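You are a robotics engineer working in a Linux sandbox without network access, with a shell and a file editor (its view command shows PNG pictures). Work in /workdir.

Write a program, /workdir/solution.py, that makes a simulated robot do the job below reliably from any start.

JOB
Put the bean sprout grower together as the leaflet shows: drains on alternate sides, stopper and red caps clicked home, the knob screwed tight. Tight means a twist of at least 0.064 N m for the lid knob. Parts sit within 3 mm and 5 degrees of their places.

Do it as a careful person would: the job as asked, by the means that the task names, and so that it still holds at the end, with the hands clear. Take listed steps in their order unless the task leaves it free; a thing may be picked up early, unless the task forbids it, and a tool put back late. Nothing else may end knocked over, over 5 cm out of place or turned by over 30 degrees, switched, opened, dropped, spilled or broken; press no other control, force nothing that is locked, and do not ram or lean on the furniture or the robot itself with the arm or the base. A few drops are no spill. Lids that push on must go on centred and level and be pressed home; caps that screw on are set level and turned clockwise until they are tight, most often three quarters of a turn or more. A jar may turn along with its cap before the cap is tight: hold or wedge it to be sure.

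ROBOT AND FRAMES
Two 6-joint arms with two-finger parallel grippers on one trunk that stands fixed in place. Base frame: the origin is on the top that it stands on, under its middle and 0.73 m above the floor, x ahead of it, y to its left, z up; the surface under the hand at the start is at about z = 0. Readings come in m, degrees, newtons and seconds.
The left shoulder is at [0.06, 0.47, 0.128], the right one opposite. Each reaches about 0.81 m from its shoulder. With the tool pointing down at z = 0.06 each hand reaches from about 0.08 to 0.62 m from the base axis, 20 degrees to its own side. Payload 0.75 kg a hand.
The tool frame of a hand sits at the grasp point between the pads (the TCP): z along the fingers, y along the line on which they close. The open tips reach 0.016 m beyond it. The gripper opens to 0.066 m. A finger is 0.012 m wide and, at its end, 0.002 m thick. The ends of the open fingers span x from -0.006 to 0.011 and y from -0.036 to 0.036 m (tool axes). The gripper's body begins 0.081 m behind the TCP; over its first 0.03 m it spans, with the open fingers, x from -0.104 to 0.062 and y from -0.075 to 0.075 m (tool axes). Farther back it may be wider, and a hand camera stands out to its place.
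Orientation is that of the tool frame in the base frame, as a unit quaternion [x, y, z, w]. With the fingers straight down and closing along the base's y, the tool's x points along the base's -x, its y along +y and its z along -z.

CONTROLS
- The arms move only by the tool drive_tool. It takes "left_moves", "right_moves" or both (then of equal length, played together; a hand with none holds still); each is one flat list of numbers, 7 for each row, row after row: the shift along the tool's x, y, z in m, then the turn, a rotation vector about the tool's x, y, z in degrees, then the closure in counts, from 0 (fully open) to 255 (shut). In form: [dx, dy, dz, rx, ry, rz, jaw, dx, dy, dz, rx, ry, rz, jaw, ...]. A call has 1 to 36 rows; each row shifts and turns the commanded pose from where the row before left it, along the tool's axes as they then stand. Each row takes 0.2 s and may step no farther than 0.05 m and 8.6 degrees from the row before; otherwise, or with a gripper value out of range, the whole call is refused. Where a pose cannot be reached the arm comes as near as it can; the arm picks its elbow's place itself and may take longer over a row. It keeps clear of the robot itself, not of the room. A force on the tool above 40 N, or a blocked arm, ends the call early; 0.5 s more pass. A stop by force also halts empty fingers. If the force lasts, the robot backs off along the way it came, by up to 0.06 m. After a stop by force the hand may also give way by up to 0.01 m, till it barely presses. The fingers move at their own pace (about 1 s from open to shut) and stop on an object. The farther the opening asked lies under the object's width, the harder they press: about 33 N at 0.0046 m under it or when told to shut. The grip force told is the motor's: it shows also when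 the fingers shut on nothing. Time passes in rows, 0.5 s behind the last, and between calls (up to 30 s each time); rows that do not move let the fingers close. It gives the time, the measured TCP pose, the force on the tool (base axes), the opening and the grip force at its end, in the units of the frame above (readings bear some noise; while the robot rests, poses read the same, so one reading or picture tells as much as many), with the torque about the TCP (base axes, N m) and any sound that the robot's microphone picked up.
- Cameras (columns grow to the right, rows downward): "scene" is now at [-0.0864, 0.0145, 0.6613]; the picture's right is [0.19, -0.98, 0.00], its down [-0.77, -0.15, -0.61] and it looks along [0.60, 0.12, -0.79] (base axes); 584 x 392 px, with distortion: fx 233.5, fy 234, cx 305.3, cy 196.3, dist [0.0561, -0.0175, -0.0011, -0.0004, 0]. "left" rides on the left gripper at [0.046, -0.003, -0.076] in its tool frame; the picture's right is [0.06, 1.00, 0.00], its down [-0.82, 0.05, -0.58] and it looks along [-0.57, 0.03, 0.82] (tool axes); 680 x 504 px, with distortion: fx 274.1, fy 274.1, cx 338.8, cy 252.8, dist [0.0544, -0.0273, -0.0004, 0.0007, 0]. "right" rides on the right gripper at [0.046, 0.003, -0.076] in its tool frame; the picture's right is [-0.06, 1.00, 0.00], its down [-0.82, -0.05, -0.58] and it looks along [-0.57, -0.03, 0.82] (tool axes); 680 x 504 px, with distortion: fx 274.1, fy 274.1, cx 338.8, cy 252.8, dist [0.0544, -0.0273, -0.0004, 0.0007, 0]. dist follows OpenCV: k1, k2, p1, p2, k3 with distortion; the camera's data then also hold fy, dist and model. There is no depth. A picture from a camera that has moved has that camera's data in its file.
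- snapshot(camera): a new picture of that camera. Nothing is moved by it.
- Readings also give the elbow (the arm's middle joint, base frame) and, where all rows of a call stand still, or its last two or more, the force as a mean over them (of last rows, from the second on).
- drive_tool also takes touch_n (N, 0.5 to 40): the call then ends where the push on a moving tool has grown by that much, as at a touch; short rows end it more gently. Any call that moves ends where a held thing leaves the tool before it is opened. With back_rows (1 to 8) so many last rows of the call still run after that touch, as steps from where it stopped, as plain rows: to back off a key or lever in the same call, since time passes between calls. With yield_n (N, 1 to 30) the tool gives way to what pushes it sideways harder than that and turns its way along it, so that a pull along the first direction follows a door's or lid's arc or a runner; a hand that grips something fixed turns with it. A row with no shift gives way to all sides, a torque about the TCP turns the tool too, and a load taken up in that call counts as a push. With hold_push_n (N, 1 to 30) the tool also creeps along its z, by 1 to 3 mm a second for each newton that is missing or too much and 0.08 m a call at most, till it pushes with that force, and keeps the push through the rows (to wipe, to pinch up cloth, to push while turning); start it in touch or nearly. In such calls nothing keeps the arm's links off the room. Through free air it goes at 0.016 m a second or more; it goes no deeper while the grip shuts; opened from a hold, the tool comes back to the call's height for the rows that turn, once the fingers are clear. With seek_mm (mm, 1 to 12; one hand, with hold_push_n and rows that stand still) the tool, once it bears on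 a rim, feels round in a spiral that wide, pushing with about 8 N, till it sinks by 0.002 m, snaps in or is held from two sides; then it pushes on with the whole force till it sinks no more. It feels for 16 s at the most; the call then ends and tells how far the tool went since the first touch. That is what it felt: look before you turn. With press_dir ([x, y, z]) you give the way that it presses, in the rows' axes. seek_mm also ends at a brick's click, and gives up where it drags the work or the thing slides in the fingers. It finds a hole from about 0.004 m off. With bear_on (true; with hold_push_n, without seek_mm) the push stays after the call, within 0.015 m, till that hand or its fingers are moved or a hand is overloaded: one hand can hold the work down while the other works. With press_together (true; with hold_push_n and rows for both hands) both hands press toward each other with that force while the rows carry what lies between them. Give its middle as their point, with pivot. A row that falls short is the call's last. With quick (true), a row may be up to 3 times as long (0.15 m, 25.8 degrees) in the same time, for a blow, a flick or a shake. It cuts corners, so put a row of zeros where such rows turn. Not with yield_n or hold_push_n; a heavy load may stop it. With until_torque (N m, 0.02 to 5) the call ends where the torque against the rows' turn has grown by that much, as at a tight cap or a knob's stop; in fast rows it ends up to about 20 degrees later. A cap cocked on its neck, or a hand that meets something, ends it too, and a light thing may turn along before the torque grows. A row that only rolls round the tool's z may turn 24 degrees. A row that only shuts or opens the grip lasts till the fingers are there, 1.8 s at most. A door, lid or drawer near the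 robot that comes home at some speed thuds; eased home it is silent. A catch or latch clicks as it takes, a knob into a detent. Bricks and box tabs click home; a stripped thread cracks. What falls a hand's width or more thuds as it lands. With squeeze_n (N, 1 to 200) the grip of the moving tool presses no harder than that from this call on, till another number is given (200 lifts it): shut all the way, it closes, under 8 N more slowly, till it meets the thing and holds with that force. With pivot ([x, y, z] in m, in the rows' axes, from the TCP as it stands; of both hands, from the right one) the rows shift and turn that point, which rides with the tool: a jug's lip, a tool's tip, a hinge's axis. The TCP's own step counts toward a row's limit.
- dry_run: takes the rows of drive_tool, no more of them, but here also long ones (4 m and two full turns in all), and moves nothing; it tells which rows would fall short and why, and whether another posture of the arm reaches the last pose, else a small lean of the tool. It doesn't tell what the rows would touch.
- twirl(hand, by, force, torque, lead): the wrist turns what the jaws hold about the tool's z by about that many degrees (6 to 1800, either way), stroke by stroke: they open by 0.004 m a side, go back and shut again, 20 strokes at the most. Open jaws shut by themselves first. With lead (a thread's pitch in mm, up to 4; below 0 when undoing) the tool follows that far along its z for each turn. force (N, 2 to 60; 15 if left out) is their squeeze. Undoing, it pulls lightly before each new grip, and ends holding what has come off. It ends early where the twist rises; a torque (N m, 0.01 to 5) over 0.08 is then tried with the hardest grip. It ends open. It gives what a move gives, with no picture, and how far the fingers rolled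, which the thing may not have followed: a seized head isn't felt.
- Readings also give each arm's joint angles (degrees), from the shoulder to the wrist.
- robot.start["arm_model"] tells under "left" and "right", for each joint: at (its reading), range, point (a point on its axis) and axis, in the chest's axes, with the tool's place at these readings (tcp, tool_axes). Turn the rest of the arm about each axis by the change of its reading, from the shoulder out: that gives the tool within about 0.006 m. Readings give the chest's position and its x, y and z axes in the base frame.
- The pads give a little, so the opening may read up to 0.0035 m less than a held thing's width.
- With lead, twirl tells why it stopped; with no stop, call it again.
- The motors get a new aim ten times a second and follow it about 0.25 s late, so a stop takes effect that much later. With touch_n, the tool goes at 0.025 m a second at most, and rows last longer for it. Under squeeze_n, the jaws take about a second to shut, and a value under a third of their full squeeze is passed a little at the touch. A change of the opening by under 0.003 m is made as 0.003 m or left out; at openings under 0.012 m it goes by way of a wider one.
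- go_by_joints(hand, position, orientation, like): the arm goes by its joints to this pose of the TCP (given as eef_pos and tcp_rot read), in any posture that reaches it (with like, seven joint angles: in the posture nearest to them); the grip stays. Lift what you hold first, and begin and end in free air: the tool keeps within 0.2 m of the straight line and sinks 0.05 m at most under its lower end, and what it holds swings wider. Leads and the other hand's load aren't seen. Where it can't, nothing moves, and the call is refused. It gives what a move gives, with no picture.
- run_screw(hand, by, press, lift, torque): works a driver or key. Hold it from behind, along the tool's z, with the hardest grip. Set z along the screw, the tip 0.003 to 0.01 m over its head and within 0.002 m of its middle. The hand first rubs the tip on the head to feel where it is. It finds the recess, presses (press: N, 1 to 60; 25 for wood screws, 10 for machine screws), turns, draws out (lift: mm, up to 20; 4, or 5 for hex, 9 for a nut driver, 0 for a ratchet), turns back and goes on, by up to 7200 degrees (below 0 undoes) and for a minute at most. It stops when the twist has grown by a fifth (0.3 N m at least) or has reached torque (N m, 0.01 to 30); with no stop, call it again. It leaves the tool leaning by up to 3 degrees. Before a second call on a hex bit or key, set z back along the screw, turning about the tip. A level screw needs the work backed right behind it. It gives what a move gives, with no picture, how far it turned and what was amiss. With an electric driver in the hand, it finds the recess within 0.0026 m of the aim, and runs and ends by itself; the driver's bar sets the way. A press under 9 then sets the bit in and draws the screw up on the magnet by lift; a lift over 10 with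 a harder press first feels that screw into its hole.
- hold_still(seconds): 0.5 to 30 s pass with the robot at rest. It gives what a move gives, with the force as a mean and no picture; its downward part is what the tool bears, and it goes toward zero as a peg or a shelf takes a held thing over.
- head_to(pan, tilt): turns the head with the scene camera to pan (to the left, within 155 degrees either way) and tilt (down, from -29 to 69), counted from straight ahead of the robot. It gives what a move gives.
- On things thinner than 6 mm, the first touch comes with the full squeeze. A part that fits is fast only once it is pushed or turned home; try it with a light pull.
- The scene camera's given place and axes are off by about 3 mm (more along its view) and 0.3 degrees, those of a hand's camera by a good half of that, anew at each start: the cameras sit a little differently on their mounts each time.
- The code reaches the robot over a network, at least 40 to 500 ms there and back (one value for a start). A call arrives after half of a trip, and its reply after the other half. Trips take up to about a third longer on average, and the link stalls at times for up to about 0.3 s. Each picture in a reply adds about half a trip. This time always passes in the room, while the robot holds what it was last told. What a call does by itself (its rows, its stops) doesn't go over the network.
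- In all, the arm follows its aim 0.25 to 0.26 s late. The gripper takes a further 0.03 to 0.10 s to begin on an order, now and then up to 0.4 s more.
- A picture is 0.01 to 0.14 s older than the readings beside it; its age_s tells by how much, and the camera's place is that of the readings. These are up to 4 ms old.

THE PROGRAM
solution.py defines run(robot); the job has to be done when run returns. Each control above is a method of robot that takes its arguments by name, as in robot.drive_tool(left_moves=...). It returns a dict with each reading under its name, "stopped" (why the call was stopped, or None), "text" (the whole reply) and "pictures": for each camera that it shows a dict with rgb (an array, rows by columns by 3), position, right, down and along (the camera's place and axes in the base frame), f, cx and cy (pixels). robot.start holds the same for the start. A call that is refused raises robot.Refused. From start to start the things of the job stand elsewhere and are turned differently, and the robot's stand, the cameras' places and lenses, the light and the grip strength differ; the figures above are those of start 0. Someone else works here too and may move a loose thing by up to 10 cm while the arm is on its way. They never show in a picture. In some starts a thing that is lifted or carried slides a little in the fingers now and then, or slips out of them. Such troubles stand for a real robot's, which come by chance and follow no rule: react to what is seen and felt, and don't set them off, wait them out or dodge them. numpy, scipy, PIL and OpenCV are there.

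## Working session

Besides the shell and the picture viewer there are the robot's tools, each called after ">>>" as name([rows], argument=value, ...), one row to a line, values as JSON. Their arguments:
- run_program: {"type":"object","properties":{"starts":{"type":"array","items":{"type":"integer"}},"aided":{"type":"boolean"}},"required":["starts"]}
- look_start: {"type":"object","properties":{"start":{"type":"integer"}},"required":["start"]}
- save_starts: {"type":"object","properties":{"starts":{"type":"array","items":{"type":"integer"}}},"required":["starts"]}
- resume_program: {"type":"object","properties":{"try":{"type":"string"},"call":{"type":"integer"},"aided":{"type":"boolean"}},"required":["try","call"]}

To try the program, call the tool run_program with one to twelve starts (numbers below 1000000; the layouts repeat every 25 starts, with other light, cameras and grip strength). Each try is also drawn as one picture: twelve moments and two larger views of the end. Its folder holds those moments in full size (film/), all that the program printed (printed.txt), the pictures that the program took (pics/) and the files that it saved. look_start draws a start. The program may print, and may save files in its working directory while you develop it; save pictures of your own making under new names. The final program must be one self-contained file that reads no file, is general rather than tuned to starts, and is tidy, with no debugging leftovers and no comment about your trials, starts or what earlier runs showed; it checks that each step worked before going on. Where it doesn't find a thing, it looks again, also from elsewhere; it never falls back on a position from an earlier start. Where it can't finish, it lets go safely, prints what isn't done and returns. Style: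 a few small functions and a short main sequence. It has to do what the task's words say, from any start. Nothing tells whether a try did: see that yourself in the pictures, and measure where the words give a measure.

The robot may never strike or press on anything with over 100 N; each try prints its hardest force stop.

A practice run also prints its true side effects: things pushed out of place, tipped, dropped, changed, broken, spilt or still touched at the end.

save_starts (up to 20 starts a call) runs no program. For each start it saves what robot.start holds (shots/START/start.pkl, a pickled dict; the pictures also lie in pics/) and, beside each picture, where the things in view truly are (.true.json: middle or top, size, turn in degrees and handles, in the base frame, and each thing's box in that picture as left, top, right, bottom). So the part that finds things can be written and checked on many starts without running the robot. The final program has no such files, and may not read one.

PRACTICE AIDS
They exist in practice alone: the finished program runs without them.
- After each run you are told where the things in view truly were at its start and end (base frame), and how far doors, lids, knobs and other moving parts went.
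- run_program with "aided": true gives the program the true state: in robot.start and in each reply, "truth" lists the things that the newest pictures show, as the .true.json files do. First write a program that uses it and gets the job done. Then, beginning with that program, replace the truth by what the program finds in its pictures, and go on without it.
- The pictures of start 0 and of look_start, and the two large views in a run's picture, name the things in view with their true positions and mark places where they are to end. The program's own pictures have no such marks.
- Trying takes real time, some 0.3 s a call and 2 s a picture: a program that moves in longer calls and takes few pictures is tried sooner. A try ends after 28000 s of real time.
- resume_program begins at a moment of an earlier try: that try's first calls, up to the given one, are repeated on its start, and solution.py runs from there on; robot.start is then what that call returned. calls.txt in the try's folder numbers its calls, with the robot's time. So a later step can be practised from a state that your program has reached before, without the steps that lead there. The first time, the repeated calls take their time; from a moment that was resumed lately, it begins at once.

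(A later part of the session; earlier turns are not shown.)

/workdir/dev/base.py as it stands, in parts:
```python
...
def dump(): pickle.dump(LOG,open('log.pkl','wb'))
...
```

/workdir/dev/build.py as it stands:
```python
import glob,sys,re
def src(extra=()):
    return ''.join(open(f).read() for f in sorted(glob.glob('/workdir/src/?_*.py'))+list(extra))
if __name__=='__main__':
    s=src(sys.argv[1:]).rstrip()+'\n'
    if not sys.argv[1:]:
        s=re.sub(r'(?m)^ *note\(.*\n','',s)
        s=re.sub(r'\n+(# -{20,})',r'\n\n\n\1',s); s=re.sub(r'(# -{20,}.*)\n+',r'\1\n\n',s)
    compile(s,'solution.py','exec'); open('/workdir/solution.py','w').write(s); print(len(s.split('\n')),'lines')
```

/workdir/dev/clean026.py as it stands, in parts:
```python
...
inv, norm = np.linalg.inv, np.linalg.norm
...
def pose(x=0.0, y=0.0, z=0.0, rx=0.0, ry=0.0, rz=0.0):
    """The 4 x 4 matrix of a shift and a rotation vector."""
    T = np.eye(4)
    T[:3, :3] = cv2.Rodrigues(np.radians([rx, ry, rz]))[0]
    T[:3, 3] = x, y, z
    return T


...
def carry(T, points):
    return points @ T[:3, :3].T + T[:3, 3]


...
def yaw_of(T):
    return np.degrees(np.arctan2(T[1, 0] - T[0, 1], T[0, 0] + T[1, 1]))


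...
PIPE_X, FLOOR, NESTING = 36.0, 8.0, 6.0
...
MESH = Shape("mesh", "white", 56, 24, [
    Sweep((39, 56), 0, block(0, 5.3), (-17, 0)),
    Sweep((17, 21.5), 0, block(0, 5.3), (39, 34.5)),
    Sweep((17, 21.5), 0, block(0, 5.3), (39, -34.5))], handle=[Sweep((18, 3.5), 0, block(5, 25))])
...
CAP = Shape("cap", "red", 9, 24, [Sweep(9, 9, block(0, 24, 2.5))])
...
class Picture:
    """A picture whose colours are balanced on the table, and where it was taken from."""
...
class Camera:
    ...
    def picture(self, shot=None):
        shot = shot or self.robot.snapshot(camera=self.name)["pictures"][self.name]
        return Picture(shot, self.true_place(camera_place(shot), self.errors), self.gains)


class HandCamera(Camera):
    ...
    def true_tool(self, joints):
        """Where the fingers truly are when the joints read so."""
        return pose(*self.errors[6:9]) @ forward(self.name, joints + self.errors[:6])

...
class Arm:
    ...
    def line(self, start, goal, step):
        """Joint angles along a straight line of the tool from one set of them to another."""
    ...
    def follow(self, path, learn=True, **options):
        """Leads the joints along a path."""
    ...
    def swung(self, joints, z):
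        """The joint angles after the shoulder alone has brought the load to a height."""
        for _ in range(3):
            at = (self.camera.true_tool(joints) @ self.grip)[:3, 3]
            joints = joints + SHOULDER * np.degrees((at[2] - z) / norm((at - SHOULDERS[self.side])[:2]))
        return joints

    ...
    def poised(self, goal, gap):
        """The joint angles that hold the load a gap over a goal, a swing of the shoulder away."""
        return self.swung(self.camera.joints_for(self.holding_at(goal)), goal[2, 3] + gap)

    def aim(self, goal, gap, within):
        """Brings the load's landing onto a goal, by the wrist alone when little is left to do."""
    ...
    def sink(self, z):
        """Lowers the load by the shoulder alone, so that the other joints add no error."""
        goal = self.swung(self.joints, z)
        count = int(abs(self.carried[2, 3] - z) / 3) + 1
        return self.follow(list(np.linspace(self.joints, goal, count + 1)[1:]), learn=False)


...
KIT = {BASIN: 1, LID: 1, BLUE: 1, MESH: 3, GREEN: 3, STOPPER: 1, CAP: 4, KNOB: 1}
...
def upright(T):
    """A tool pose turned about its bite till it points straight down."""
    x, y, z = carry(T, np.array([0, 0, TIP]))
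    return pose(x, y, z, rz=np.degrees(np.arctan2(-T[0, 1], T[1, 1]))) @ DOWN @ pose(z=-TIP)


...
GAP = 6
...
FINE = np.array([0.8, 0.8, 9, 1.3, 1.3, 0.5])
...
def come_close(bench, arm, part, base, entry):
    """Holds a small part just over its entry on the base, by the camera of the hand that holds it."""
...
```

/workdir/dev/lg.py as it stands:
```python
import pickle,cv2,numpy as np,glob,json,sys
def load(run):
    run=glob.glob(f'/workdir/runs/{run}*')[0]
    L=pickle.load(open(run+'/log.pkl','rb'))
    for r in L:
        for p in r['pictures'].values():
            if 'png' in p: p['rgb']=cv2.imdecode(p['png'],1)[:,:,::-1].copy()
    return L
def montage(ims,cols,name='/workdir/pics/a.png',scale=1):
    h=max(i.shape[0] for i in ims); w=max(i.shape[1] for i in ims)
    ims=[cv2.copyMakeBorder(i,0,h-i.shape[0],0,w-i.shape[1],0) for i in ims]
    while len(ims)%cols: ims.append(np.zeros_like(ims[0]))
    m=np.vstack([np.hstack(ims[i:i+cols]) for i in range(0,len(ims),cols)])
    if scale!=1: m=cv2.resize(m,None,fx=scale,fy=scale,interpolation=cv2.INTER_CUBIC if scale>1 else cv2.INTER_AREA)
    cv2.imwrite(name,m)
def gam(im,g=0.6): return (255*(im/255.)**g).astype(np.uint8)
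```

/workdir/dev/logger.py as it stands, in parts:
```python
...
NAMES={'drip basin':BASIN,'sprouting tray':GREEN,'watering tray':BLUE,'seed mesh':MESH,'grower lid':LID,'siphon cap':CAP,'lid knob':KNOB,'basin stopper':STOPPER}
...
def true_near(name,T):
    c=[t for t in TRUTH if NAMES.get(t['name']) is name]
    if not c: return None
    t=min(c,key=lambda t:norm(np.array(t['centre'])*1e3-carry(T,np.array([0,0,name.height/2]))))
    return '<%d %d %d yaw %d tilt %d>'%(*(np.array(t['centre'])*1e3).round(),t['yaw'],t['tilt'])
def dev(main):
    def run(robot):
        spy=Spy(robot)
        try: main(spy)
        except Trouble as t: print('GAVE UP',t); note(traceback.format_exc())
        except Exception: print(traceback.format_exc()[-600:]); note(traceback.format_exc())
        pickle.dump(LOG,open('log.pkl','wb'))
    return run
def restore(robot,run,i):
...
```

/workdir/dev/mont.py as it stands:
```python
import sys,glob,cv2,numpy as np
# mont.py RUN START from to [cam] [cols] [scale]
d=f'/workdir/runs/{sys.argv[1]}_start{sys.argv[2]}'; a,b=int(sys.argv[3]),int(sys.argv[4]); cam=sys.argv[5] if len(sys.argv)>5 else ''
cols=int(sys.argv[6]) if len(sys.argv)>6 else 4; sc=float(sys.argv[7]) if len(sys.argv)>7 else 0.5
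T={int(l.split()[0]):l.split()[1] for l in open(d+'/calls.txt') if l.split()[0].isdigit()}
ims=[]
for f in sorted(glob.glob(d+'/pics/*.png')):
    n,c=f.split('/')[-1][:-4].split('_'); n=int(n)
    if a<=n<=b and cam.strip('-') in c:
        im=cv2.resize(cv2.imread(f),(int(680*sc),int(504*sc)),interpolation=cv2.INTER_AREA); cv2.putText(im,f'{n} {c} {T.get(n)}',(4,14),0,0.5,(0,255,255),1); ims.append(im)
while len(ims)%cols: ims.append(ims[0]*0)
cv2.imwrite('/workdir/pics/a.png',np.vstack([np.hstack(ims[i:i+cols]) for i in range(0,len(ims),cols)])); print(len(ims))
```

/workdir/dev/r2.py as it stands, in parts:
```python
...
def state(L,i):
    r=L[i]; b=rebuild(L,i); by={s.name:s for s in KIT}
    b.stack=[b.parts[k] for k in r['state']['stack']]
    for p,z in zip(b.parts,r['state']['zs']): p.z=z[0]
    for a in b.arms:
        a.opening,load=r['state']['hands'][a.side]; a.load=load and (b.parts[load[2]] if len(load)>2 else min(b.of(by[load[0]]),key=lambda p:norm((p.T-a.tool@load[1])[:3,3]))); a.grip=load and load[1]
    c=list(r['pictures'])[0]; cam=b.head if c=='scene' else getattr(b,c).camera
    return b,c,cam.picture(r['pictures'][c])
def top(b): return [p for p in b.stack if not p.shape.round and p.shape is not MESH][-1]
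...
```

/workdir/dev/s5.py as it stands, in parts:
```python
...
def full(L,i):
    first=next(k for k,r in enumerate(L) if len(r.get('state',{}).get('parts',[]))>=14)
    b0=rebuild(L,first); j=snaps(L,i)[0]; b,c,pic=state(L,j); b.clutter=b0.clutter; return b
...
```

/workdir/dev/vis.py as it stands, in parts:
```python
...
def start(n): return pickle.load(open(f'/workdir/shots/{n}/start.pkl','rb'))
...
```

```bash
cd /workdir/dev; cat > /tmp/j.py <<'E'
import sys,pickle,numpy as np
np.set_printoptions(precision=2,suppress=True,linewidth=170)
L=pickle.load(open(f'/workdir/runs/{sys.argv[1]}_start{sys.argv[2]}/log.pkl','rb')); side=sys.argv[3]
for i in range(int(sys.argv[4]),int(sys.argv[5])):
    r=L[i]
    if side+'_eef_pos' not in r: print(i,r['call']); continue
    j,c,band,w=L[i+1]['state']['arms'][side] if False else r['state']['arms'][side]
    print(i,len(r['kw'].get(side+'_moves',[]))//7,np.array(r[side+'_eef_pos'])*1e3,'q',np.array(r[side+'_joint angles'])[[0,1,3,5]],'cmd',c[[0,1,2,4]],'band',band[:,1],band[:,2],'F',np.array(r[side+'_contact_force']),'w %.1f'%(r[side+'_grip_width']*1e3))
E
python3 /tmp/j.py 027 307 right 113 136; grep -h "at grip" ../runs/02[4-7]_*/notes.txt | sed 's/.*\[//; s/\]//' | awk '{print $3}' | sort -n | awk '{a[NR]=$1} END{print NR, a[1],a[int(NR*.02)],a[int(NR*.1)],a[int(NR*.5)],a[int(NR*.9)],a[int(NR*.97)],a[NR-3],a[NR-2],a[NR-1],a[NR]}'
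```

```text
113 10 [466.8 -97.1  62.7] q [42.4 46.3 49.5 85.7] cmd [42.38 46.07 50.35 84.57] band [-1.05  0.57] [-0.2   0.52] F [2.5 2.1 2.1] w 65.6
114 snapshot
115 2 [462.6 -94.2  47.1] q [42.8 46.2 52.6 82.3] cmd [42.74 44.71 53.84 80.9 ] band [-1.05  0.39] [-0.2   0.66] F [ 9.8  9.2 -0.2] w 34.8
116 5 [461.4 -95.4  20.2] q [42.7 47.4 55.5 78.4] cmd [42.51 47.36 56.42 77.19] band [-1.17  0.39] [-0.2   0.84] F [1.4 1.2 2.8] w 34.8
117 2 [462.4 -97.3  18.2] q [42.7 47.4 56.  77.9] cmd [42.44 45.86 56.5  77.05] band [-1.17  0.28] [-0.2   0.84] F [10.6 10.6 -0.9] w 34.8
118 2 [462.8 -96.1  21.3] q [42.7 47.4 55.3 78.6] cmd [42.38 45.78 55.46 77.44] band [-1.25  0.28] [-0.2   0.72] F [-0.6 -0.9 -3.3] w 34.8
119 2 [462.5 -97.1  17.8] q [42.6 47.4 56.1 77.7] cmd [42.33 45.68 56.39 77.13] band [-1.35  0.28] [-0.11  0.72] F [13.  11.7 -1.2] w 34.8
120 1 [462.9 -97.8  18.2] q [42.6 47.3 56.1 77.8] cmd [42.33 45.68 56.39 77.13] band [-1.41  0.28] [-0.11  0.56] F [5.3 4.2 0. ] w 16.5
121 4 [463.3 -98.1  43.8] q [42.5 46.1 53.4 81.9] cmd [42.33 44.2  53.26 81.3 ] band [-1.41  0.28] [-0.11  0.56] F [ 0.5  0.9 -4.9] w 16.5
122 16 [213.  -79.8 137.7] q [68.4 10.2 94.4 70.6] cmd [68.53 10.52 95.13 69.38] band [-1.51  0.28] [-0.18  0.56] F [1.2 1.5 4.7] w 16.5
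123 snapshot
124 6 [212.8 -81.8  99.5] q [68.4 15.  95.2 69.8] cmd [68.53 15.44 95.61 68.68] band [-1.51  0.32] [-0.18  0.57] F [0.8 0.  3.4] w 16.5
125 snapshot
126 2 [212.8 -81.7  98.1] q [68.4 15.1 95.2 69.7] cmd [68.53 15.44 95.61 68.6 ] band [-1.51  0.4 ] [-0.18  0.51] F [ 0.5 -0.2  2.7] w 16.5
127 2 [212.7 -81.8  97.9] q [68.4 15.1 95.2 69.6] cmd [68.53 15.44 95.61 68.43] band [-1.51  0.4 ] [-0.18  0.51] F [ 0.8 -1.2  2.7] w 16.5
128 2 [212.6 -81.9  97.7] q [68.4 15.2 95.2 69.6] cmd [68.53 15.44 95.61 68.49] band [-1.51  0.4 ] [-0.18  0.51] F [-0.4 -0.9  2.2] w 16.5
129 2 [212.3 -81.9  97.7] q [68.4 15.2 95.3 69.6] cmd [68.53 15.44 95.61 68.42] band [-1.51  0.4 ] [-0.18  0.51] F [-0.8 -0.4  2.5] w 16.5
130 7 [211.6 -82.   82.2] q [68.5 17.2 95.4 69.2] cmd [68.53 17.54 95.61 68.42] band [-1.51  0.4 ] [-0.18  0.51] F [-0.7 -2.5  1.5] w 16.5
131 4 [212.4 -81.1  74.7] q [68.3 17.3 96.8 66.6] cmd [68.22 17.83 97.51 65.34] band [-1.51  0.4 ] [-0.18  0.51] F [ 1.2  3.4 13.1] w 16.5
132 2 [212.8 -81.3  73.6] q [68.3 17.2 97.2 66. ] cmd [68.22 18.13 97.88 64.66] band [-1.51  0.4 ] [-0.18  0.51] F [-0.9 -0.3 15.9] w 16.5
133 1 [212.7 -81.2  73.6] q [68.3 17.2 97.2 66. ] cmd [68.21 16.52 97.42 65.06] band [-1.51  0.4 ] [-0.18  0.51] F [ 3.2  6.3 -0.6] w 16.5
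134 1 [212.7 -81.2  73.7] q [68.3 17.2 97.2 66. ] cmd [68.21 16.52 97.42 65.06] band [-1.51  0.4 ] [-0.18  0.51] F [ 0.2 -0.4  1.3] w 20.8
135 1 [212.7 -81.2  73.7] q [68.3 17.2 97.2 66. ] cmd [68.21 16.52 97.42 65.06] band [-1.51  0.4 ] [-0.18  0.51] F [0.  0.8 0.6] w 20.8
369 -21.93 -2.01 -1.46 -0.23 1.63 3.32 4.7 4.85 4.94 5.67
```

```bash
cd /workdir/dev; sed -n 1,25p vis.py | cut -c1-200; cat > /tmp/band.py <<'E'
import sys,pickle,glob,numpy as np
sys.path.insert(0,'/workdir/dev')
rows=[]
for k,d in enumerate(sorted(glob.glob('/workdir/runs/02[57]_*'))):
    L=pickle.load(open(d+'/log.pkl','rb'))
    for i in range(2,len(L)-1):
        r=L[i]
        if r['call']!='drive_tool' or 'state' not in L[i+1] or r['stopped']: continue
        for s,side in enumerate(('left','right')):
            if side+'_moves' not in r['kw']: continue
            j0=r['state']['arms'][side][0]; c1=r['state']['arms'][side][1]; j1=L[i+1]['state']['arms'][side][0]; band=r['state']['arms'][side][2]
            m=np.array(r['kw'][side+'_moves']).reshape(-1,7); load=r['state']['hands'][side][1]
            rows.append(np.r_[k,s,len(m),load is not None,j0,j1,c1,band.ravel(),np.array(r[side+'_eef_pos'])*1e3,i])
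    del L
np.save('/tmp/band.npy',np.array(rows)); print(len(rows))
E
python3 /tmp/band.py
```

```text
from lg import *
import build, time
exec(compile(build.src(),'sol','exec'))
np.set_printoptions(precision=2,suppress=True,linewidth=170)
NAMES={'drip basin':BASIN,'sprouting tray':GREEN,'watering tray':BLUE,'seed mesh':MESH,'grower lid':LID,'siphon cap':CAP,'lid knob':KNOB,'basin stopper':STOPPER}
def truth(things):
    return [(NAMES[t['name']],pose(t['centre'][0]*1e3,t['centre'][1]*1e3,t['foot_top_z'][0]*1e3,rz=t['yaw'])) for t in things if t['name'] in NAMES]
def start(n): return pickle.load(open(f'/workdir/shots/{n}/start.pkl','rb'))
def tru(n,c='scene'): return truth(json.load(open(f'/workdir/shots/{n}/pics/000_{c}.true.json'))['things'])
def alltru(n):
    out=[]
    for c in('scene','left','right'):
        for s,T in tru(n,c):
            if not any(s is s2 and apart(T,T2)<3 for s2,T2 in out): out.append((s,T))
    return out
def show(pic,items,solids=(),scale=2,tint=None,box=None):
    base=np.clip(pic.rgb[:,:,::-1],0,1)**0.75 if tint is None else np.dstack([np.clip(pic.tint(*tint)*0.8+0.4,0,1)]*3)
    im=cv2.resize((base*255).astype(np.uint8),None,fx=scale,fy=scale,interpolation=cv2.INTER_CUBIC)
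    for s,T in items:
        P,N,o=seen_edges(pic,s,T,[x for x in solids if not(x[0] is s and norm((x[1]-T)[:3,3])<25)])
        if len(P)==0: continue
        uv=pic.pixels(carry(T,P)); off,st=find_steps(pic,s,T,(P,N,o),1.5,True)
        for u,a,b in zip(uv,off,st):
            cv2.circle(im,tuple(np.round(((u+.5)*scale-.5)*8).astype(int).tolist()),9,(255,0,255) if abs(a)<.6 and b>.012 else (0,255,255),-1,cv2.LINE_AA,3)
    if box is not None: im=im[max(0,int(box[1]*scale)):int(box[3]*scale),max(0,int(box[0]*scale)):int(box[2]*scale)]
4875
```

```bash
cd /workdir/dev; cat > /tmp/band2.py <<'E'
import numpy as np
np.set_printoptions(precision=2,suppress=True,linewidth=170)
A=np.load('/tmp/band.npy'); k,s,n,load=A[:,:4].T; j0,j1,c=A[:,4:10],A[:,10:16],A[:,16:22]; band=A[:,22:34].reshape(-1,2,6); p=A[:,34:37]
sh=np.c_[np.full(len(A),60),np.where(s==0,470,-470)]; reach=np.linalg.norm(p[:,:2]-sh,axis=1)
lead=c-j1; d=j1-j0
for J in (1,2,4,0):
  for sg in(-1,1):
    m=(n>=2)&(n<=12)&(sg*d[:,J]>0.5)&(load==0)
    out=[]
    for a,b in((0,380),(380,440),(440,490),(490,530),(530,570),(570,700)):
        q=m&(reach>=a)&(reach<b)
        if q.sum()>4:
            e=lead[q,J]-band[q,int(sg>0),J]
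            out.append('%d: n%d %.2f+-%.2f (e %.2f+-%.2f)'%(a,q.sum(),np.median(lead[q,J]),lead[q,J].std(),np.median(e),e.std()))
    print('J',J,sg,' | '.join(out))
E
python3 /tmp/band2.py
```

```text
J 1 -1 0: n235 -0.88+-0.47 (e 0.36+-0.48) | 380: n43 -1.17+-0.52 (e 0.03+-0.51) | 440: n142 -1.35+-0.65 (e 0.06+-0.66) | 490: n42 -1.57+-0.49 (e -0.31+-0.66) | 530: n5 -2.09+-0.28 (e -0.35+-0.43)
J 1 1 0: n187 0.75+-0.45 (e 0.38+-0.33) | 380: n140 0.26+-0.39 (e 0.08+-0.43) | 440: n164 0.12+-0.46 (e -0.14+-0.45) | 490: n78 -0.05+-0.53 (e -0.18+-0.53) | 530: n71 0.03+-0.41 (e -0.20+-0.40) | 570: n48 0.09+-0.49 (e -0.08+-0.38)
J 2 -1 0: n39 0.29+-0.44 (e 0.17+-0.40) | 380: n83 -0.07+-0.57 (e -0.07+-0.51) | 440: n180 0.04+-0.73 (e 0.18+-0.66) | 490: n76 -0.02+-1.04 (e 0.22+-0.99) | 530: n38 0.10+-0.80 (e 0.27+-0.78) | 570: n28 0.03+-0.83 (e 0.01+-0.68)
J 2 1 0: n375 0.70+-0.55 (e 0.03+-0.53) | 380: n99 0.52+-0.47 (e -0.18+-0.43) | 440: n170 1.03+-0.93 (e 0.00+-0.56) | 490: n59 0.74+-0.43 (e -0.09+-0.46) | 530: n81 0.56+-0.60 (e -0.15+-0.59) | 570: n90 0.53+-0.75 (e -0.21+-0.66)
J 4 -1 0: n223 -1.33+-0.40 (e -0.13+-0.31) | 380: n143 -1.18+-0.39 (e -0.00+-0.32) | 440: n173 -1.19+-0.57 (e 0.11+-0.47) | 490: n66 -1.08+-0.50 (e 0.08+-0.41) | 530: n94 -0.97+-0.43 (e 0.14+-0.40) | 570: n100 -1.03+-0.47 (e 0.19+-0.47)
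J 4 1 0: n202 -0.85+-0.40 (e -0.04+-0.32) | 380: n35 -0.77+-0.46 (e -0.02+-0.34) | 440: n147 -0.90+-0.57 (e 0.02+-0.46) | 490: n68 -0.85+-0.64 (e -0.09+-0.54) | 530: n27 -0.92+-0.51 (e -0.16+-0.45) | 570: n11 -1.04+-0.47 (e -0.13+-0.31)
J 0 -1 0: n151 0.06+-0.41 (e 0.11+-0.37) | 380: n30 -0.11+-0.22 (e 0.02+-0.18) | 440: n41 -0.05+-0.16 (e 0.02+-0.15) | 490: n16 0.01+-0.15 (e 0.25+-0.19) | 530: n19 0.02+-0.17 (e 0.14+-0.16) | 570: n6 0.11+-0.22 (e 0.16+-0.14)
J 0 1 0: n155 -0.05+-0.39 (e -0.16+-0.33) | 380: n71 0.07+-0.20 (e -0.05+-0.20) | 440: n26 0.02+-0.21 (e -0.10+-0.22) | 490: n13 -0.08+-0.18 (e -0.18+-0.27) | 570: n5 -0.17+-0.23 (e -0.18+-0.17)
```

```bash
cd /workdir/dev; cat > capcalls.py <<'E'
import sys,pickle,glob
for d in sorted(sum((glob.glob(f'/workdir/runs/{r}*') for r in sys.argv[2:]),[])):
    L=pickle.load(open(d+'/log.pkl','rb')); out=[]; last=-99
    for r in L:
        if r['call']=='snapshot' and 'state' in r:
            c=r['kw']['camera']; h=r['state']['hands'].get(c)
            if h and h[1] and h[1][0]==sys.argv[1] and r['n']>last+25: out.append((r['n']-1,c[0])); last=r['n']
    print(d.split('/')[-1],out)
E
python3 capcalls.py cap 027 025_start233 025_start201; cat > x_peck.py <<'E'
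RUN,CALL='027_start300',190
def main(robot):
    b=restore(robot,RUN,CALL); arm=next(a for a in b.arms if a.load is not None); part=arm.load
    base=[p for p in b.stack if not p.shape.round and p.shape is not MESH][-1]
    place=pose(PIPE_X,0,FLOOR,rz=yaw_of(inv(base.T)@arm.carried)); rise=pose(z=16)
    come_close(b,arm,part,base,place@rise); goal0=base.T@place
    R=upright(arm.tool)[:3,:3]
    def peck(dx,dy,depth=8):
        goal=pose(*(R@(dx,dy,0)))@goal0
        arm.aim(goal@rise,GAP,FINE*(0.5,0.5,1,1.2,1.2,9))
        land=R.T@((arm.camera.true_tool(arm.swung(arm.joints,(goal0@rise)[2,3]))@arm.grip)-goal0)[:3,3]
        r=arm.sink((goal@rise)[2,3]-depth); at=R.T@(arm.carried-goal0)[:3,3]
        arm.follow(arm.line(arm.joints,arm.poised(goal0@rise,GAP+4),4))
        arm.camera.picture()
        print('want',dx,dy,'land %.1f %.1f'%tuple(land[:2]),'-> %.1f %.1f z %.1f'%(at[0],at[1],-at[2]),'F %.0f'%r[arm.side+'_contact_force'][2],true_near(CAP,arm.carried)[-8:],true_near(base.shape,base.T)[:12])
    for d in((0,0),(1,0),(-1,0),(0,1),(0,-1),(2,0),(-2,0),(0,2),(0,-2),(3,0),(-3,0),(0,3),(0,-3)): peck(*d)
run=dev(main)
E
```

```text
025_start201 [(113, 'r'), (175, 'r'), (256, 'r'), (308, 'l')]
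025_start233 [(119, 'l'), (182, 'r'), (291, 'r'), (365, 'l')]
027_start300 [(117, 'l'), (186, 'r'), (252, 'r'), (304, 'r')]
027_start304 [(120, 'l'), (188, 'r'), (269, 'r'), (315, 'l')]
027_start307 [(122, 'r'), (195, 'r'), (274, 'r'), (346, 'l')]
027_start310 [(126, 'r'), (192, 'r'), (257, 'r'), (307, 'l')]
```

```bash
cd /workdir/dev; sed -n 185,189p ../runs/027_start300/calls.txt; cat >> logger.py <<'E'
def auto(robot,*runs):
    import glob
    for d in sum((glob.glob(f'/workdir/runs/{r}*') for r in runs),[]):
        t=robot.start['time_s']
        n=[int(l.split()[0]) for l in open(d+'/calls.txt') if l.split()[0].isdigit() and abs(float(l.split()[1])-t)<0.06 and 'drive' in l]
        if n:
            L=pickle.load(open(d+'/log.pkl','rb'))
            if all(norm(np.subtract(L[n[0]][k],robot.start[k]))<0.003 for k in('left_eef_pos','right_eef_pos')): del L; return restore(robot,d.split('/')[-1],n[0])
    raise Exception('no match %s'%t)
E
sed -i "s/^RUN,CALL=.*//; s/b=restore(robot,RUN,CALL)/b=auto(robot,'027','025_start233','025_start201')/" x_peck.py; python3 build.py logger.py x_peck.py
```

```text
185 308.1 s drive_tool
186 315.4 s drive_tool
187 315.5 s snapshot
188 317.6 s drive_tool
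189 317.6 s snapshot
1733 lines
```

>>> resume_program(try="027_start300", call=186, aided=true)

```text
start 300: the program ran to its end; ended at 409 s after 78 calls; force stops 0; side effects: gr cap is still touched; picture: runs/028_start300/film.png
truly, at the start (base frame, m): drip basin middle [0.264, -0.008, 0.028], turned -86.0 degrees; sprouting tray middle [0.189, 0.164, 0.022], turned -70.0 degrees; seed mesh middle [0.253, -0.172, 0.012], turned -84.0 degrees; sprouting tray middle [0.236, 0.35, 0.022], turned -78.0 degrees; seed mesh middle [0.215, -0.328, 0.012], turned -100.0 degrees; sprouting tray middle [0.481, 0.169, 0.022], turned -84.0 degrees; seed mesh middle [0.449, -0.164, 0.012], turned -96.0 degrees; watering tray middle [0.478, 0.35, 0.022], turned -109.0 degrees; grower lid middle [0.432, -0.32, 0.018], turned -100.0 degrees; basin stopper middle [0.355, 0.094, 0.017], turned -95.0 degrees; siphon cap middle [0.415, -0.072, 0.012], turned -76.0 degrees; siphon cap middle [0.362, -0.028, 0.012], turned -97.0 degrees; siphon cap middle [0.419, -0.015, 0.012], turned -110.0 degrees; siphon cap middle [0.438, 0.061, 0.012], turned -103.0 degrees; lid knob middle [0.517, 0.02, 0.013], turned -87.0 degrees; sprout grower leaflet middle [0.678, -0.001, 0.133], turned -95.0 degrees
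truly, at the end (base frame, m): drip basin middle [0.204, -0.014, 0.028], turned -88.0 degrees; sprouting tray middle [0.204, -0.014, 0.071], turned -88.0 degrees; seed mesh middle [0.203, -0.014, 0.069], turned -88.0 degrees; sprouting tray middle [0.236, 0.35, 0.022], turned -78.0 degrees; seed mesh middle [0.215, -0.328, 0.012], turned -100.0 degrees; sprouting tray middle [0.204, -0.014, 0.109], turned 92.0 degrees; seed mesh middle [0.204, -0.013, 0.107], turned 92.0 degrees; watering tray middle [0.478, 0.35, 0.022], turned -109.0 degrees; grower lid middle [0.432, -0.32, 0.018], turned -100.0 degrees; basin stopper middle [0.204, -0.014, 0.02], turned -99.0 degrees; siphon cap middle [0.204, -0.051, 0.133], turned 108.0 degrees; siphon cap middle [0.362, -0.028, 0.012], turned -97.0 degrees; siphon cap middle [0.419, -0.015, 0.012], turned -110.0 degrees; siphon cap middle [0.205, -0.05, 0.069], turned -102.0 degrees; lid knob middle [0.517, 0.02, 0.013], turned -87.0 degrees; mung bean tin middle [0.342, 0.51, 0.067], turned -90.0 degrees
want 0 0 land 0.4 -0.3 -> -0.0 0.0 z 7.6 F -1  tilt 0> <204 -14 109
want 1 0 land 0.8 -0.1 -> 2.8 0.4 z 6.5 F 2  tilt 0> <204 -14 109
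want -1 0 land -1.4 -0.4 -> 0.5 0.4 z 8.6 F 1  tilt 0> <204 -14 109
want 0 1 land 0.4 0.7 -> -0.2 1.6 z 7.7 F 0  tilt 0> <204 -14 109
want 0 -1 land 0.0 -1.0 -> 0.1 0.6 z 7.3 F 4  tilt 0> <204 -14 109
want 2 0 land 1.6 -0.1 -> 2.9 -1.4 z 7.9 F 1  tilt 0> <204 -14 109
want -2 0 land -1.8 0.2 -> -2.0 -1.0 z 7.2 F 3  tilt 0> <204 -14 109
want 0 2 land 0.4 1.6 -> -1.0 1.7 z 9.9 F 2  tilt 1> <204 -14 109
want 0 -2 land 0.4 -2.1 -> 0.7 -3.2 z 7.9 F 3  tilt 0> <204 -14 109
want 3 0 land 3.2 -0.2 -> 3.0 1.2 z 8.9 F 3  tilt 0> <204 -14 109
want -3 0 land -2.7 0.1 -> -4.2 -0.1 z 8.4 F 2  tilt 0> <204 -14 109
want 0 3 land -0.4 2.7 -> 0.0 1.6 z 7.6 F 0  tilt 0> <204 -14 109
want 0 -3 land -0.3 -3.3 -> -0.0 -5.7 z 8.0 F -1  tilt 0> <204 -14 109
```

```bash
cd /workdir/dev; python3 - <<'E'
import pickle
L=pickle.load(open('/workdir/runs/027_start300/log.pkl','rb'))
for t in L[189]['truth']: print({k:v for k,v in t.items()})
E
sed -n 25,80p vis.py | cut -c1-220; cat hb.py | cut -c1-220
```

```text
{'name': 'drip basin', 'centre': [0.204, -0.014, 0.028], 'size': [0.136, 0.136, 0.055], 'yaw': -88.0, 'tilt': 0, 'foot_top_z': [0.0, 0.055]}
{'name': 'sprouting tray', 'centre': [0.204, -0.014, 0.071], 'size': [0.124, 0.124, 0.044], 'yaw': -88.0, 'tilt': 0, 'foot_top_z': [0.049, 0.093]}
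{'name': 'seed mesh', 'centre': [0.203, -0.014, 0.069], 'size': [0.112, 0.112, 0.024], 'yaw': -88.0, 'tilt': 0, 'foot_top_z': [0.057, 0.081]}
{'name': 'sprouting tray', 'centre': [0.236, 0.35, 0.022], 'size': [0.124, 0.124, 0.044], 'yaw': -78.0, 'tilt': 0, 'foot_top_z': [0.0, 0.044]}
{'name': 'seed mesh', 'centre': [0.215, -0.328, 0.012], 'size': [0.112, 0.112, 0.024], 'yaw': -100.0, 'tilt': 0, 'foot_top_z': [0.0, 0.024]}
{'name': 'sprouting tray', 'centre': [0.204, -0.014, 0.109], 'size': [0.124, 0.124, 0.044], 'yaw': 92.0, 'tilt': 0, 'foot_top_z': [0.087, 0.131]}
{'name': 'seed mesh', 'centre': [0.204, -0.013, 0.107], 'size': [0.112, 0.112, 0.024], 'yaw': 92.0, 'tilt': 0, 'foot_top_z': [0.095, 0.119]}
{'name': 'watering tray', 'centre': [0.478, 0.35, 0.022], 'size': [0.124, 0.124, 0.044], 'yaw': -109.0, 'tilt': 0, 'foot_top_z': [0.0, 0.044]}
{'name': 'grower lid', 'centre': [0.432, -0.32, 0.018], 'size': [0.124, 0.124, 0.036], 'yaw': -100.0, 'tilt': 0, 'foot_top_z': [0.0, 0.036]}
{'name': 'basin stopper', 'centre': [0.204, -0.014, 0.02], 'size': [0.028, 0.028, 0.034], 'yaw': -99.0, 'tilt': 0, 'foot_top_z': [0.003, 0.037]}
{'name': 'siphon cap', 'centre': [0.203, 0.023, 0.128], 'size': [0.018, 0.018, 0.024], 'yaw': 106.0, 'tilt': 1, 'foot_top_z': [0.116, 0.14]}
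{'name': 'siphon cap', 'centre': [0.362, -0.028, 0.012], 'size': [0.018, 0.018, 0.024], 'yaw': -97.0, 'tilt': 0, 'foot_top_z': [0.0, 0.024]}
{'name': 'siphon cap', 'centre': [0.419, -0.015, 0.012], 'size': [0.018, 0.018, 0.024], 'yaw': -110.0, 'tilt': 0, 'foot_top_z': [0.0, 0.024]}
{'name': 'siphon cap', 'centre': [0.205, -0.05, 0.069], 'size': [0.018, 0.018, 0.024], 'yaw': -102.0, 'tilt': 0, 'foot_top_z': [0.057, 0.081]}
{'name': 'lid knob', 'centre': [0.517, 0.02, 0.013], 'size': [0.03, 0.03, 0.025], 'yaw': -87.0, 'tilt': 0, 'foot_top_z': [0.0, 0.025]}
{'name': 'mung bean tin', 'centre': [0.342, 0.51, 0.067], 'size': [0.107, 0.107, 0.134], 'yaw': -90.0, 'tilt': 0, 'foot_top_z': [0.0, 0.134]}
    if box is not None: im=im[max(0,int(box[1]*scale)):int(box[3]*scale),max(0,int(box[0]*scale)):int(box[2]*scale)]
    return im
def crop(pic,s,T,items=None,solids=(),size=360,tint=None,rad=None):
    c=pic.pixels(carry(T,np.array([0,0,s.height/2]))); r=(rad or s.half*1.5+8)*scale_at(pic,T); k=size/(2*r)
    big=show(pic,[(s,T)] if items is None else items,solids,scale=min(k,6),tint=tint); k0=min(k,6)
    M=np.array([[k/k0,0,size/2-(c[0]+.5)*k],[0,k/k0,size/2-(c[1]+.5)*k]])
    return cv2.warpAffine(big,M,(size,size))
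def txt(im,t,y=16): cv2.putText(im,t,(3,y),0,0.5,(0,0,0),3); cv2.putText(im,t,(3,y),0,0.5,(255,255,255),1); return im
class Fake:
    def __init__(s,start): s.start=start
def own(cam,pic,w=66): return [(Fingers(w),pic.place@inv(cam.mount))]
def replay(run):
    L=load(run); out=[]; last={}
    for i,r in enumerate(L):
        for k in('left_grip_width','right_grip_width'):
            if k in r: last[k]=r[k]*1000
        for c,p in r['pictures'].items(): out.append((i,c,p,last.get(c+'_grip_width'),r['tag']))
    return L,out
def note(*a): pass
def rebuild(L,i):
    """Bench as it stood at call i of a log."""
    b=Bench(Fake(L[0])); st=L[i]['state']; by={s.name:s for s in KIT}
    b.parts=[Part(by[n],T) for n,T in st['parts']]
    for c in(b.head,b.left.camera,b.right.camera): c.errors=st['errors'][c.name]
    for a in b.arms: a.joints,a.command,a.band,a.width=st['arms'][a.side]
    for r in L[1:i]:
        if 'scene' in r['pictures'] and r['call']=='snapshot': b.overviews.append(b.head.picture(r['pictures']['scene'])); break
    b.map_clutter(); return b
def true_near(*a): pass
from vis import *
import pickle,sys
by={s.name:s for s in KIT}
C=pickle.load(open('hand.pkl','rb'))
def get(c):
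    shot=dict(c['shot']); shot['rgb']=cv2.imdecode(shot['rgb'],1)
    return Picture(shot,c['place'],c['gains']),by[c['shape']],[(by[n] if isinstance(n,str) else Fingers(n),T) for n,T in c['solids']]
def err(c,T):
    s=by[c['shape']]; B,tb,bn=c['base']
    return (carry(T,np.array([0,0,s.height/2]))-carry(B,np.array([0,0,by[bn].height/2])))-(c['true'][0]-tb[0])
def one(k):
    c=C[k]; pic,s,sol=get(c); f=locate(pic,s,c['prior'],(3,3,3,2,2,2),sol)
    v=carry(inv(f.T),pic.place[:3,3]); return np.r_[err(c,f.T),f.share,f.count,wrap(np.degrees(np.arctan2(v[1],v[0])),90)]
if __name__=='__main__':
    import multiprocessing as mp
    cv2.setNumThreads(1); t=time.time()
    R=np.array(mp.Pool(2).map(one,range(len(C)))); print('time',(time.time()-t)*2/len(C)); np.save('hb.npy',R)
    for n in('green tray','blue tray','lid','mesh'):
        m=np.array([c['shape']==n for c in C]); e=norm(R[m,:2],axis=1)
        print(n,m.sum(),'xy pct',np.percentile(e,[50,75,90,97,100]),'z',np.percentile(R[m,2],[3,25,50,75,97]),'share',np.percentile(R[m,3],[0,10,50]),'n>2.2',(e>2.2).sum())
        for lo,hi in((0,12),(12,25),(25,45)):
            mm=m&(abs(R[:,5])>=lo)&(abs(R[:,5])<hi)
            if mm.any(): print('    bearing',lo,mm.sum(),np.percentile(norm(R[mm,:2],axis=1),[50,90]))
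    print([(c['st'],c['i'],c['shape'][:2],round(norm(r[:2]),1),round(r[3],2)) for c,r in zip(C,R) if norm(r[:2])>2.5][:40])
```

```bash
cd /workdir/dev; cat > mksmall.py <<'E'
from r2 import *
import glob
by={s.name:s for s in KIT}
out=[]
for d in sorted(glob.glob('/workdir/runs/02[3457]_*')):
    name=d.split('/')[-1]
    L=load(name)
    for i in range(3,len(L)-4):
        r=L[i]
        if r['call']!='snapshot' or L[i+2]['call']!='snapshot' or 'state' not in r: continue
        c=r['kw']['camera']; h=r['state']['hands'].get(c)
        if not(h and h[1] and by[h[1][0]].round and L[i+2]['kw']['camera']==c and r['state']['stack']): continue
        if len(r['state']['zs'][0])!=3: continue
        e=dict(run=name,i=i,kind=h[1][0],side=c,views=[])
        try:
          for k in(i,i+2):
            b,_,pic=state(L,k); arm=getattr(b,c); base=top(b); part=arm.load
            tr=L[k]['truth']
            def near(shape,T):
                t=min((t for t in tr if NAMES.get(t['name']) is shape),key=lambda t:norm(np.array(t['centre'])*1e3-carry(T,np.array([0,0,shape.height/2]))))
                return np.array(t['centre'])*1e3,t['yaw'],t['tilt']
            shot=dict(pic.shot); shot['rgb']=cv2.imencode('.png',shot['rgb'])[1]; shot.pop('png',None)
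            e['views'].append(dict(shot=shot,place=pic.place,gains=arm.camera.gains,tool=arm.tool,grip=arm.grip,width=arm.width,base=(base.shape.name,base.T,base.z),
               stack=[(p.shape.name,p.T) for p in b.stack if p is not base],tp=near(part.shape,arm.carried),tb=near(base.shape,base.T)))
          b,_,_=state(L,i+2); st=L[i+3]['state']; e['after']=(st['hands'][c][1][1],st['parts'][b.parts.index(top(b))][1])
        except Exception as x: print('skip',name,i,repr(x)[:50]); continue
        out.append(e)
pickle.dump(out,open('small.pkl','wb')); print(len(out))
E
timeout 570 python3 mksmall.py | tail
```

```text
216
```

```bash
cd /workdir/dev; cat > sb.py <<'E'
from vis import *
by={s.name:s for s in KIT}
C=pickle.load(open('small.pkl','rb'))
def getpic(v):
    shot=dict(v['shot']); shot['rgb']=cv2.imdecode(shot['rgb'],1); return Picture(shot,v['place'],v['gains'])
SPOT={'cap':(PIPE_X,0,FLOOR+16),'stopper':(0,0,12.5),'knob':(0,0,36)}
def error(c,grip,B,k=1):
    """estimated minus true offset of the part's centre from its target, in the upright tool frame"""
    v=c['views'][k]; s=by[c['kind']]; bs=by[v['base'][0]]
    est=carry(v['tool']@grip,np.array([0,0,s.height/2]))-carry(B,np.array(SPOT[c['kind']],float))
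    tb=pose(*v['tb'][0],rz=v['tb'][1])@pose(z=-bs.height/2)
    true=v['tp'][0]-carry(tb,np.array(SPOT[c['kind']],float))
    return upright(v['tool'])[:3,:3].T@(est-true)
def report(E,tag=''):
    for kind in('cap','stopper','knob'):
        e=np.array([x for x,c in zip(E,C) if c['kind']==kind and x is not None]); r=norm(e[:,:2],axis=1)
        print(tag,kind,len(e),'mean',e.mean(0),'sd',e.std(0),'r',np.percentile(r,[50,90,97,100]))
if __name__=='__main__':
    E=[error(c,*c['after']) for c in C]; report(E)
    print([(c['run'][:3]+c['run'][-4:],c['i'],c['kind'],e.round(1).tolist()) for c,e in zip(C,E) if norm(e[:2])>2.3])
    E1=[error(c,c['views'][1]['grip'],c['views'][1]['base'][1]) for c in C]; report(E1,'first only, at 2')
    E0=[error(c,c['views'][1]['grip'],c['views'][1]['base'][1],0) for c in C]; report(E0,'first, at 1')
E
python3 sb.py
```

```text
 cap 145 mean [-0.5   0.03  0.73] sd [0.79 0.5  0.73] r [0.87 1.55 2.11 3.21]
 stopper 39 mean [-0.71  0.04 -0.09] sd [0.79 0.64 0.75] r [1.12 1.66 2.27 2.76]
 knob 32 mean [-5.24  7.51 11.48] sd [20.92 30.87 43.16] r [  1.     1.94 148.87 158.74]
[('023t107', 464, 'knob', [-119.1, 88.0, 178.4]), ('023t107', 488, 'knob', [-25.8, 156.6, 178.8]), ('023t117', 44, 'stopper', [-2.7, 0.3, 1.2]), ('023t117', 133, 'cap', [-3.2, -0.6, 1.1]), ('024t200', 42, 'stopper', [-2.1, 1.0, -0.5]), ('024t218', 357, 'knob', [-2.3, -0.5, 0.9]), ('024t219', 312, 'cap', [-2.3, 0.5, 0.2]), ('025t233', 203, 'cap', [-2.7, 0.4, 3.9])]
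first only, at 2 cap 145 mean [1.3  1.76 0.6 ] sd [48.83  7.26  0.75] r [ 2.   72.27 73.1  74.46]
first only, at 2 stopper 39 mean [-0.63 -0.01 -0.1 ] sd [0.63 0.53 0.75] r [0.91 1.44 1.87 1.94]
first only, at 2 knob 32 mean [-5.27  7.58 11.5 ] sd [20.91 30.85 43.15] r [  1.11   1.83 148.87 158.74]
first, at 1 cap 145 mean [1.07 1.67 0.56] sd [48.85  7.23  0.72] r [ 1.75 72.35 73.05 74.78]
first, at 1 stopper 39 mean [-0.63  0.13 -0.03] sd [0.56 0.66 0.79] r [1.01 1.64 1.82 1.83]
first, at 1 knob 32 mean [-4.89  7.24 11.31] sd [21.68 29.95 42.98] r [  0.87   1.91 150.17 153.93]
```

```bash
cd /workdir/dev; cat > /tmp/k.py <<'E'
import pickle,numpy as np
np.set_printoptions(precision=2,suppress=True,linewidth=170,floatmode='fixed',sign=' ')
L=pickle.load(open('/workdir/runs/028_start300/log.pkl','rb'))
for i in range(190,218):
    r=L[i]
    if r['call']!='drive_tool': print(i,'snap'); continue
    j0,c,band,_=r['state']['arms']['right']; j1=L[i+1]['state']['arms']['right'][0]
    print(i,len(r['kw']['right_moves'])//7,'dq',(j1-j0)[:5],'lead',(c-j1)[:5],'band4',band[:,4],'b3',band[:,3])
E
python3 /tmp/k.py
```

```text
190 snap
191 2 dq [ 0.02  0.23 -0.14 -0.01  0.42] lead [-0.05  0.26  0.07  0.37 -1.20] band4 [-1.29 -0.97] b3 [-0.00  0.22]
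192 7 dq [ 0.07  2.20 -0.16 -0.01  0.00] lead [-0.11  0.28  0.22  0.38 -1.20] band4 [-1.29 -1.04] b3 [-0.00  0.27]
193 6 dq [ 0.02 -2.32  0.15  0.22 -0.24] lead [-0.18 -1.37  0.79  0.12 -1.40] band4 [-1.29 -1.04] b3 [-0.00  0.27]
194 snap
195 2 dq [-0.02 -0.32  0.13 -0.31  0.08] lead [-0.16 -1.06  0.65 -0.05 -0.70] band4 [-1.32 -1.04] b3 [-0.00  0.22]
196 2 dq [ 0.00 -0.05  0.05 -0.00 -0.00] lead [-0.16 -1.01  0.60 -0.08 -0.77] band4 [-1.32 -0.94] b3 [-0.02  0.22]
197 2 dq [-0.01 -0.04  0.05  0.00 -0.02] lead [-0.16 -0.98  0.55 -0.08 -0.76] band4 [-1.32 -0.89] b3 [-0.04  0.22]
198 8 dq [ 0.00  2.59  0.05 -0.08  0.34] lead [-0.16  0.26  0.50 -0.00 -1.10] band4 [-1.32 -0.85] b3 [-0.04  0.22]
199 6 dq [-0.03 -2.35  0.04  0.24 -0.61] lead [-0.15 -1.31  0.46  0.22 -1.22] band4 [-1.32 -0.85] b3 [-0.04  0.22]
200 snap
201 2 dq [-0.03 -0.03 -0.13  0.21  0.06] lead [-0.12 -1.29  0.59  0.10 -1.59] band4 [-1.29 -0.85] b3 [-0.04  0.22]
202 2 dq [-0.02 -0.23  0.15  0.01 -0.68] lead [-0.09 -1.05  0.43 -0.12 -0.84] band4 [-1.38 -0.85] b3 [-0.04  0.19]
203 2 dq [ 0.01 -0.09  0.03 -0.11  0.11] lead [-0.10 -0.96  0.40 -0.01 -0.60] band4 [-1.22 -0.85] b3 [-0.06  0.19]
204 2 dq [-0.01 -0.04  0.04  0.00  0.00] lead [-0.09 -0.92  0.36 -0.01 -0.56] band4 [-1.22 -0.77] b3 [-0.06  0.19]
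205 2 dq [ 0.01 -0.03  0.02 -0.00  0.01] lead [-0.10 -0.90  0.34  0.26 -0.55] band4 [-1.22 -0.71] b3 [-0.06  0.19]
206 8 dq [-0.03  2.35  0.03  0.07  0.39] lead [-0.07  0.53  0.31  0.18 -0.94] band4 [-1.22 -0.66] b3 [-0.06  0.21]
207 6 dq [-0.01 -1.97 -0.63 -0.30  0.96] lead [-0.07 -1.32  0.33  0.16 -1.45] band4 [-1.22 -0.66] b3 [-0.06  0.21]
208 snap
209 2 dq [-0.01 -0.03 -0.08  0.21  0.02] lead [-0.06 -1.29  0.41  0.50 -1.41] band4 [-1.22 -0.84] b3 [ 0.00  0.21]
210 2 dq [-0.02 -0.06  0.00  0.21 -0.04] lead [-0.04 -1.23  0.41  0.40 -1.32] band4 [-1.27 -0.84] b3 [ 0.00  0.30]
211 2 dq [ 0.05 -0.09  0.08 -0.05 -0.09] lead [-0.08 -1.13  0.33  0.52 -1.23] band4 [-1.29 -0.84] b3 [ 0.00  0.33]
212 8 dq [ 0.07  2.76 -0.08  0.13 -0.07] lead [-0.16  0.34  0.41  0.39 -1.16] band4 [-1.29 -0.84] b3 [ 0.00  0.39]
213 6 dq [-0.05 -2.41  0.12 -0.29 -0.37] lead [-0.11 -1.52  1.02 -0.05 -1.47] band4 [-1.29 -0.84] b3 [ 0.00  0.39]
214 snap
215 2 dq [ 0.02 -0.40  0.27 -0.32  0.53] lead [-0.13 -1.12  0.75  0.03 -1.21] band4 [-1.34 -0.84] b3 [-0.01  0.39]
216 2 dq [ 0.01 -0.10  0.13 -0.14 -0.86] lead [-0.15 -1.02  0.62  0.17 -1.17] band4 [-1.34 -0.95] b3 [-0.00  0.39]
217 2 dq [ 0.00 -0.00 -0.01 -0.00  0.02] lead [-0.15 -1.02  0.63  0.49 -1.19] band4 [-1.29 -0.95] b3 [-0.00  0.39]
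```

```bash
cd /workdir/dev; cat > /tmp/band3.py <<'E'
import numpy as np
np.set_printoptions(precision=2,suppress=True,linewidth=170)
A=np.load('/tmp/band.npy'); k,s,n,load=A[:,:4].T; j0,j1,c=A[:,4:10],A[:,10:16],A[:,16:22]; band=A[:,22:34].reshape(-1,2,6); idx=A[:,37]
prev=np.r_[c[:1],c[:-1]]; same=(abs(c-prev)[:,[0,2,3,4,5]].max(1)<1e-6)&(c[:,1]-prev[:,1]>0.8)&(n>=5)&(load==1)&(np.r_[0,np.diff(s)]==0)
m=same&(j1[:,1]-j0[:,1]>1.5); print(m.sum())
for J,lever in((0,480),(2,300),(3,200),(4,200)):
    pre=(c-j0)[m,J]-band[m,:,J].mean(1); post=(c-j1)[m,J]-band[m,:,J].mean(1); d=(j1-j0)[m,J]
    print(J,'creep mm',np.percentile(np.radians(d)*lever,[1,10,50,90,99]),'pre',np.percentile(pre,[1,10,50,90,99]),'post',np.percentile(post,[1,10,50,90,99]),'halfband',np.median(np.diff(band[m,:,J],axis=1))/2)
    for a,b in((-2,-.45),(-.45,-.3),(-.3,-.15),(-.15,0),(0,.15),(.15,.3),(.3,.45),(.45,2)):
        q=(pre>=a)&(pre<b)
        if q.sum(): print('     pre',a,q.sum(),'creep mm %.2f +- %.2f'%((np.radians(d)*lever)[q].mean(),(np.radians(d)*lever)[q].std()))
E
python3 /tmp/band3.py
```

```text
49
0 creep mm [-1.   -0.39  0.16  0.71  1.19] pre [-0.23 -0.17  0.    0.13  0.2 ] post [-0.27 -0.18  0.01  0.15  0.17] halfband 0.08479096787333454
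     pre -0.3 7 creep mm 0.15 +- 0.50
     pre -0.15 17 creep mm 0.04 +- 0.46
     pre 0 22 creep mm 0.15 +- 0.46
     pre 0.15 3 creep mm 0.38 +- 0.33
2 creep mm [-2.66 -1.34  0.16  1.47  2.66] pre [-0.75 -0.46  0.12  0.54  0.81] post [-0.45 -0.4   0.01  0.66  0.89] halfband 0.3804688437791055
     pre -2 6 creep mm -1.10 +- 1.12
     pre -0.45 5 creep mm -0.54 +- 0.72
     pre -0.3 4 creep mm 0.19 +- 0.72
     pre -0.15 3 creep mm -0.71 +- 0.56
     pre 0 9 creep mm 0.45 +- 0.92
     pre 0.15 3 creep mm 1.00 +- 0.31
     pre 0.3 10 creep mm 0.48 +- 1.39
     pre 0.45 9 creep mm 0.04 +- 0.93
3 creep mm [-1.51 -0.83 -0.16  0.37  0.76] pre [-0.31 -0.23 -0.04  0.22  0.32] post [-0.24 -0.12  0.04  0.23  0.37] halfband 0.14641138635519638
     pre -0.45 1 creep mm -0.82 +- 0.00
     pre -0.3 13 creep mm -0.66 +- 0.52
     pre -0.15 11 creep mm -0.30 +- 0.29
     pre 0 10 creep mm 0.02 +- 0.21
     pre 0.15 12 creep mm 0.23 +- 0.40
     pre 0.3 2 creep mm 0.26 +- 0.22
4 creep mm [-2.64 -1.73 -0.07  0.97  1.5 ] pre [-0.42 -0.35  0.07  0.32  0.55] post [-0.37 -0.21  0.09  0.37  0.49] halfband 0.17810098360122162
     pre -0.45 8 creep mm -1.34 +- 0.92
     pre -0.3 7 creep mm -1.09 +- 0.97
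     pre -0.15 7 creep mm -0.20 +- 1.03
     pre 0 10 creep mm 0.00 +- 0.59
     pre 0.15 11 creep mm 0.40 +- 0.58
     pre 0.3 4 creep mm 0.31 +- 0.49
     pre 0.45 2 creep mm 1.30 +- 0.12
```

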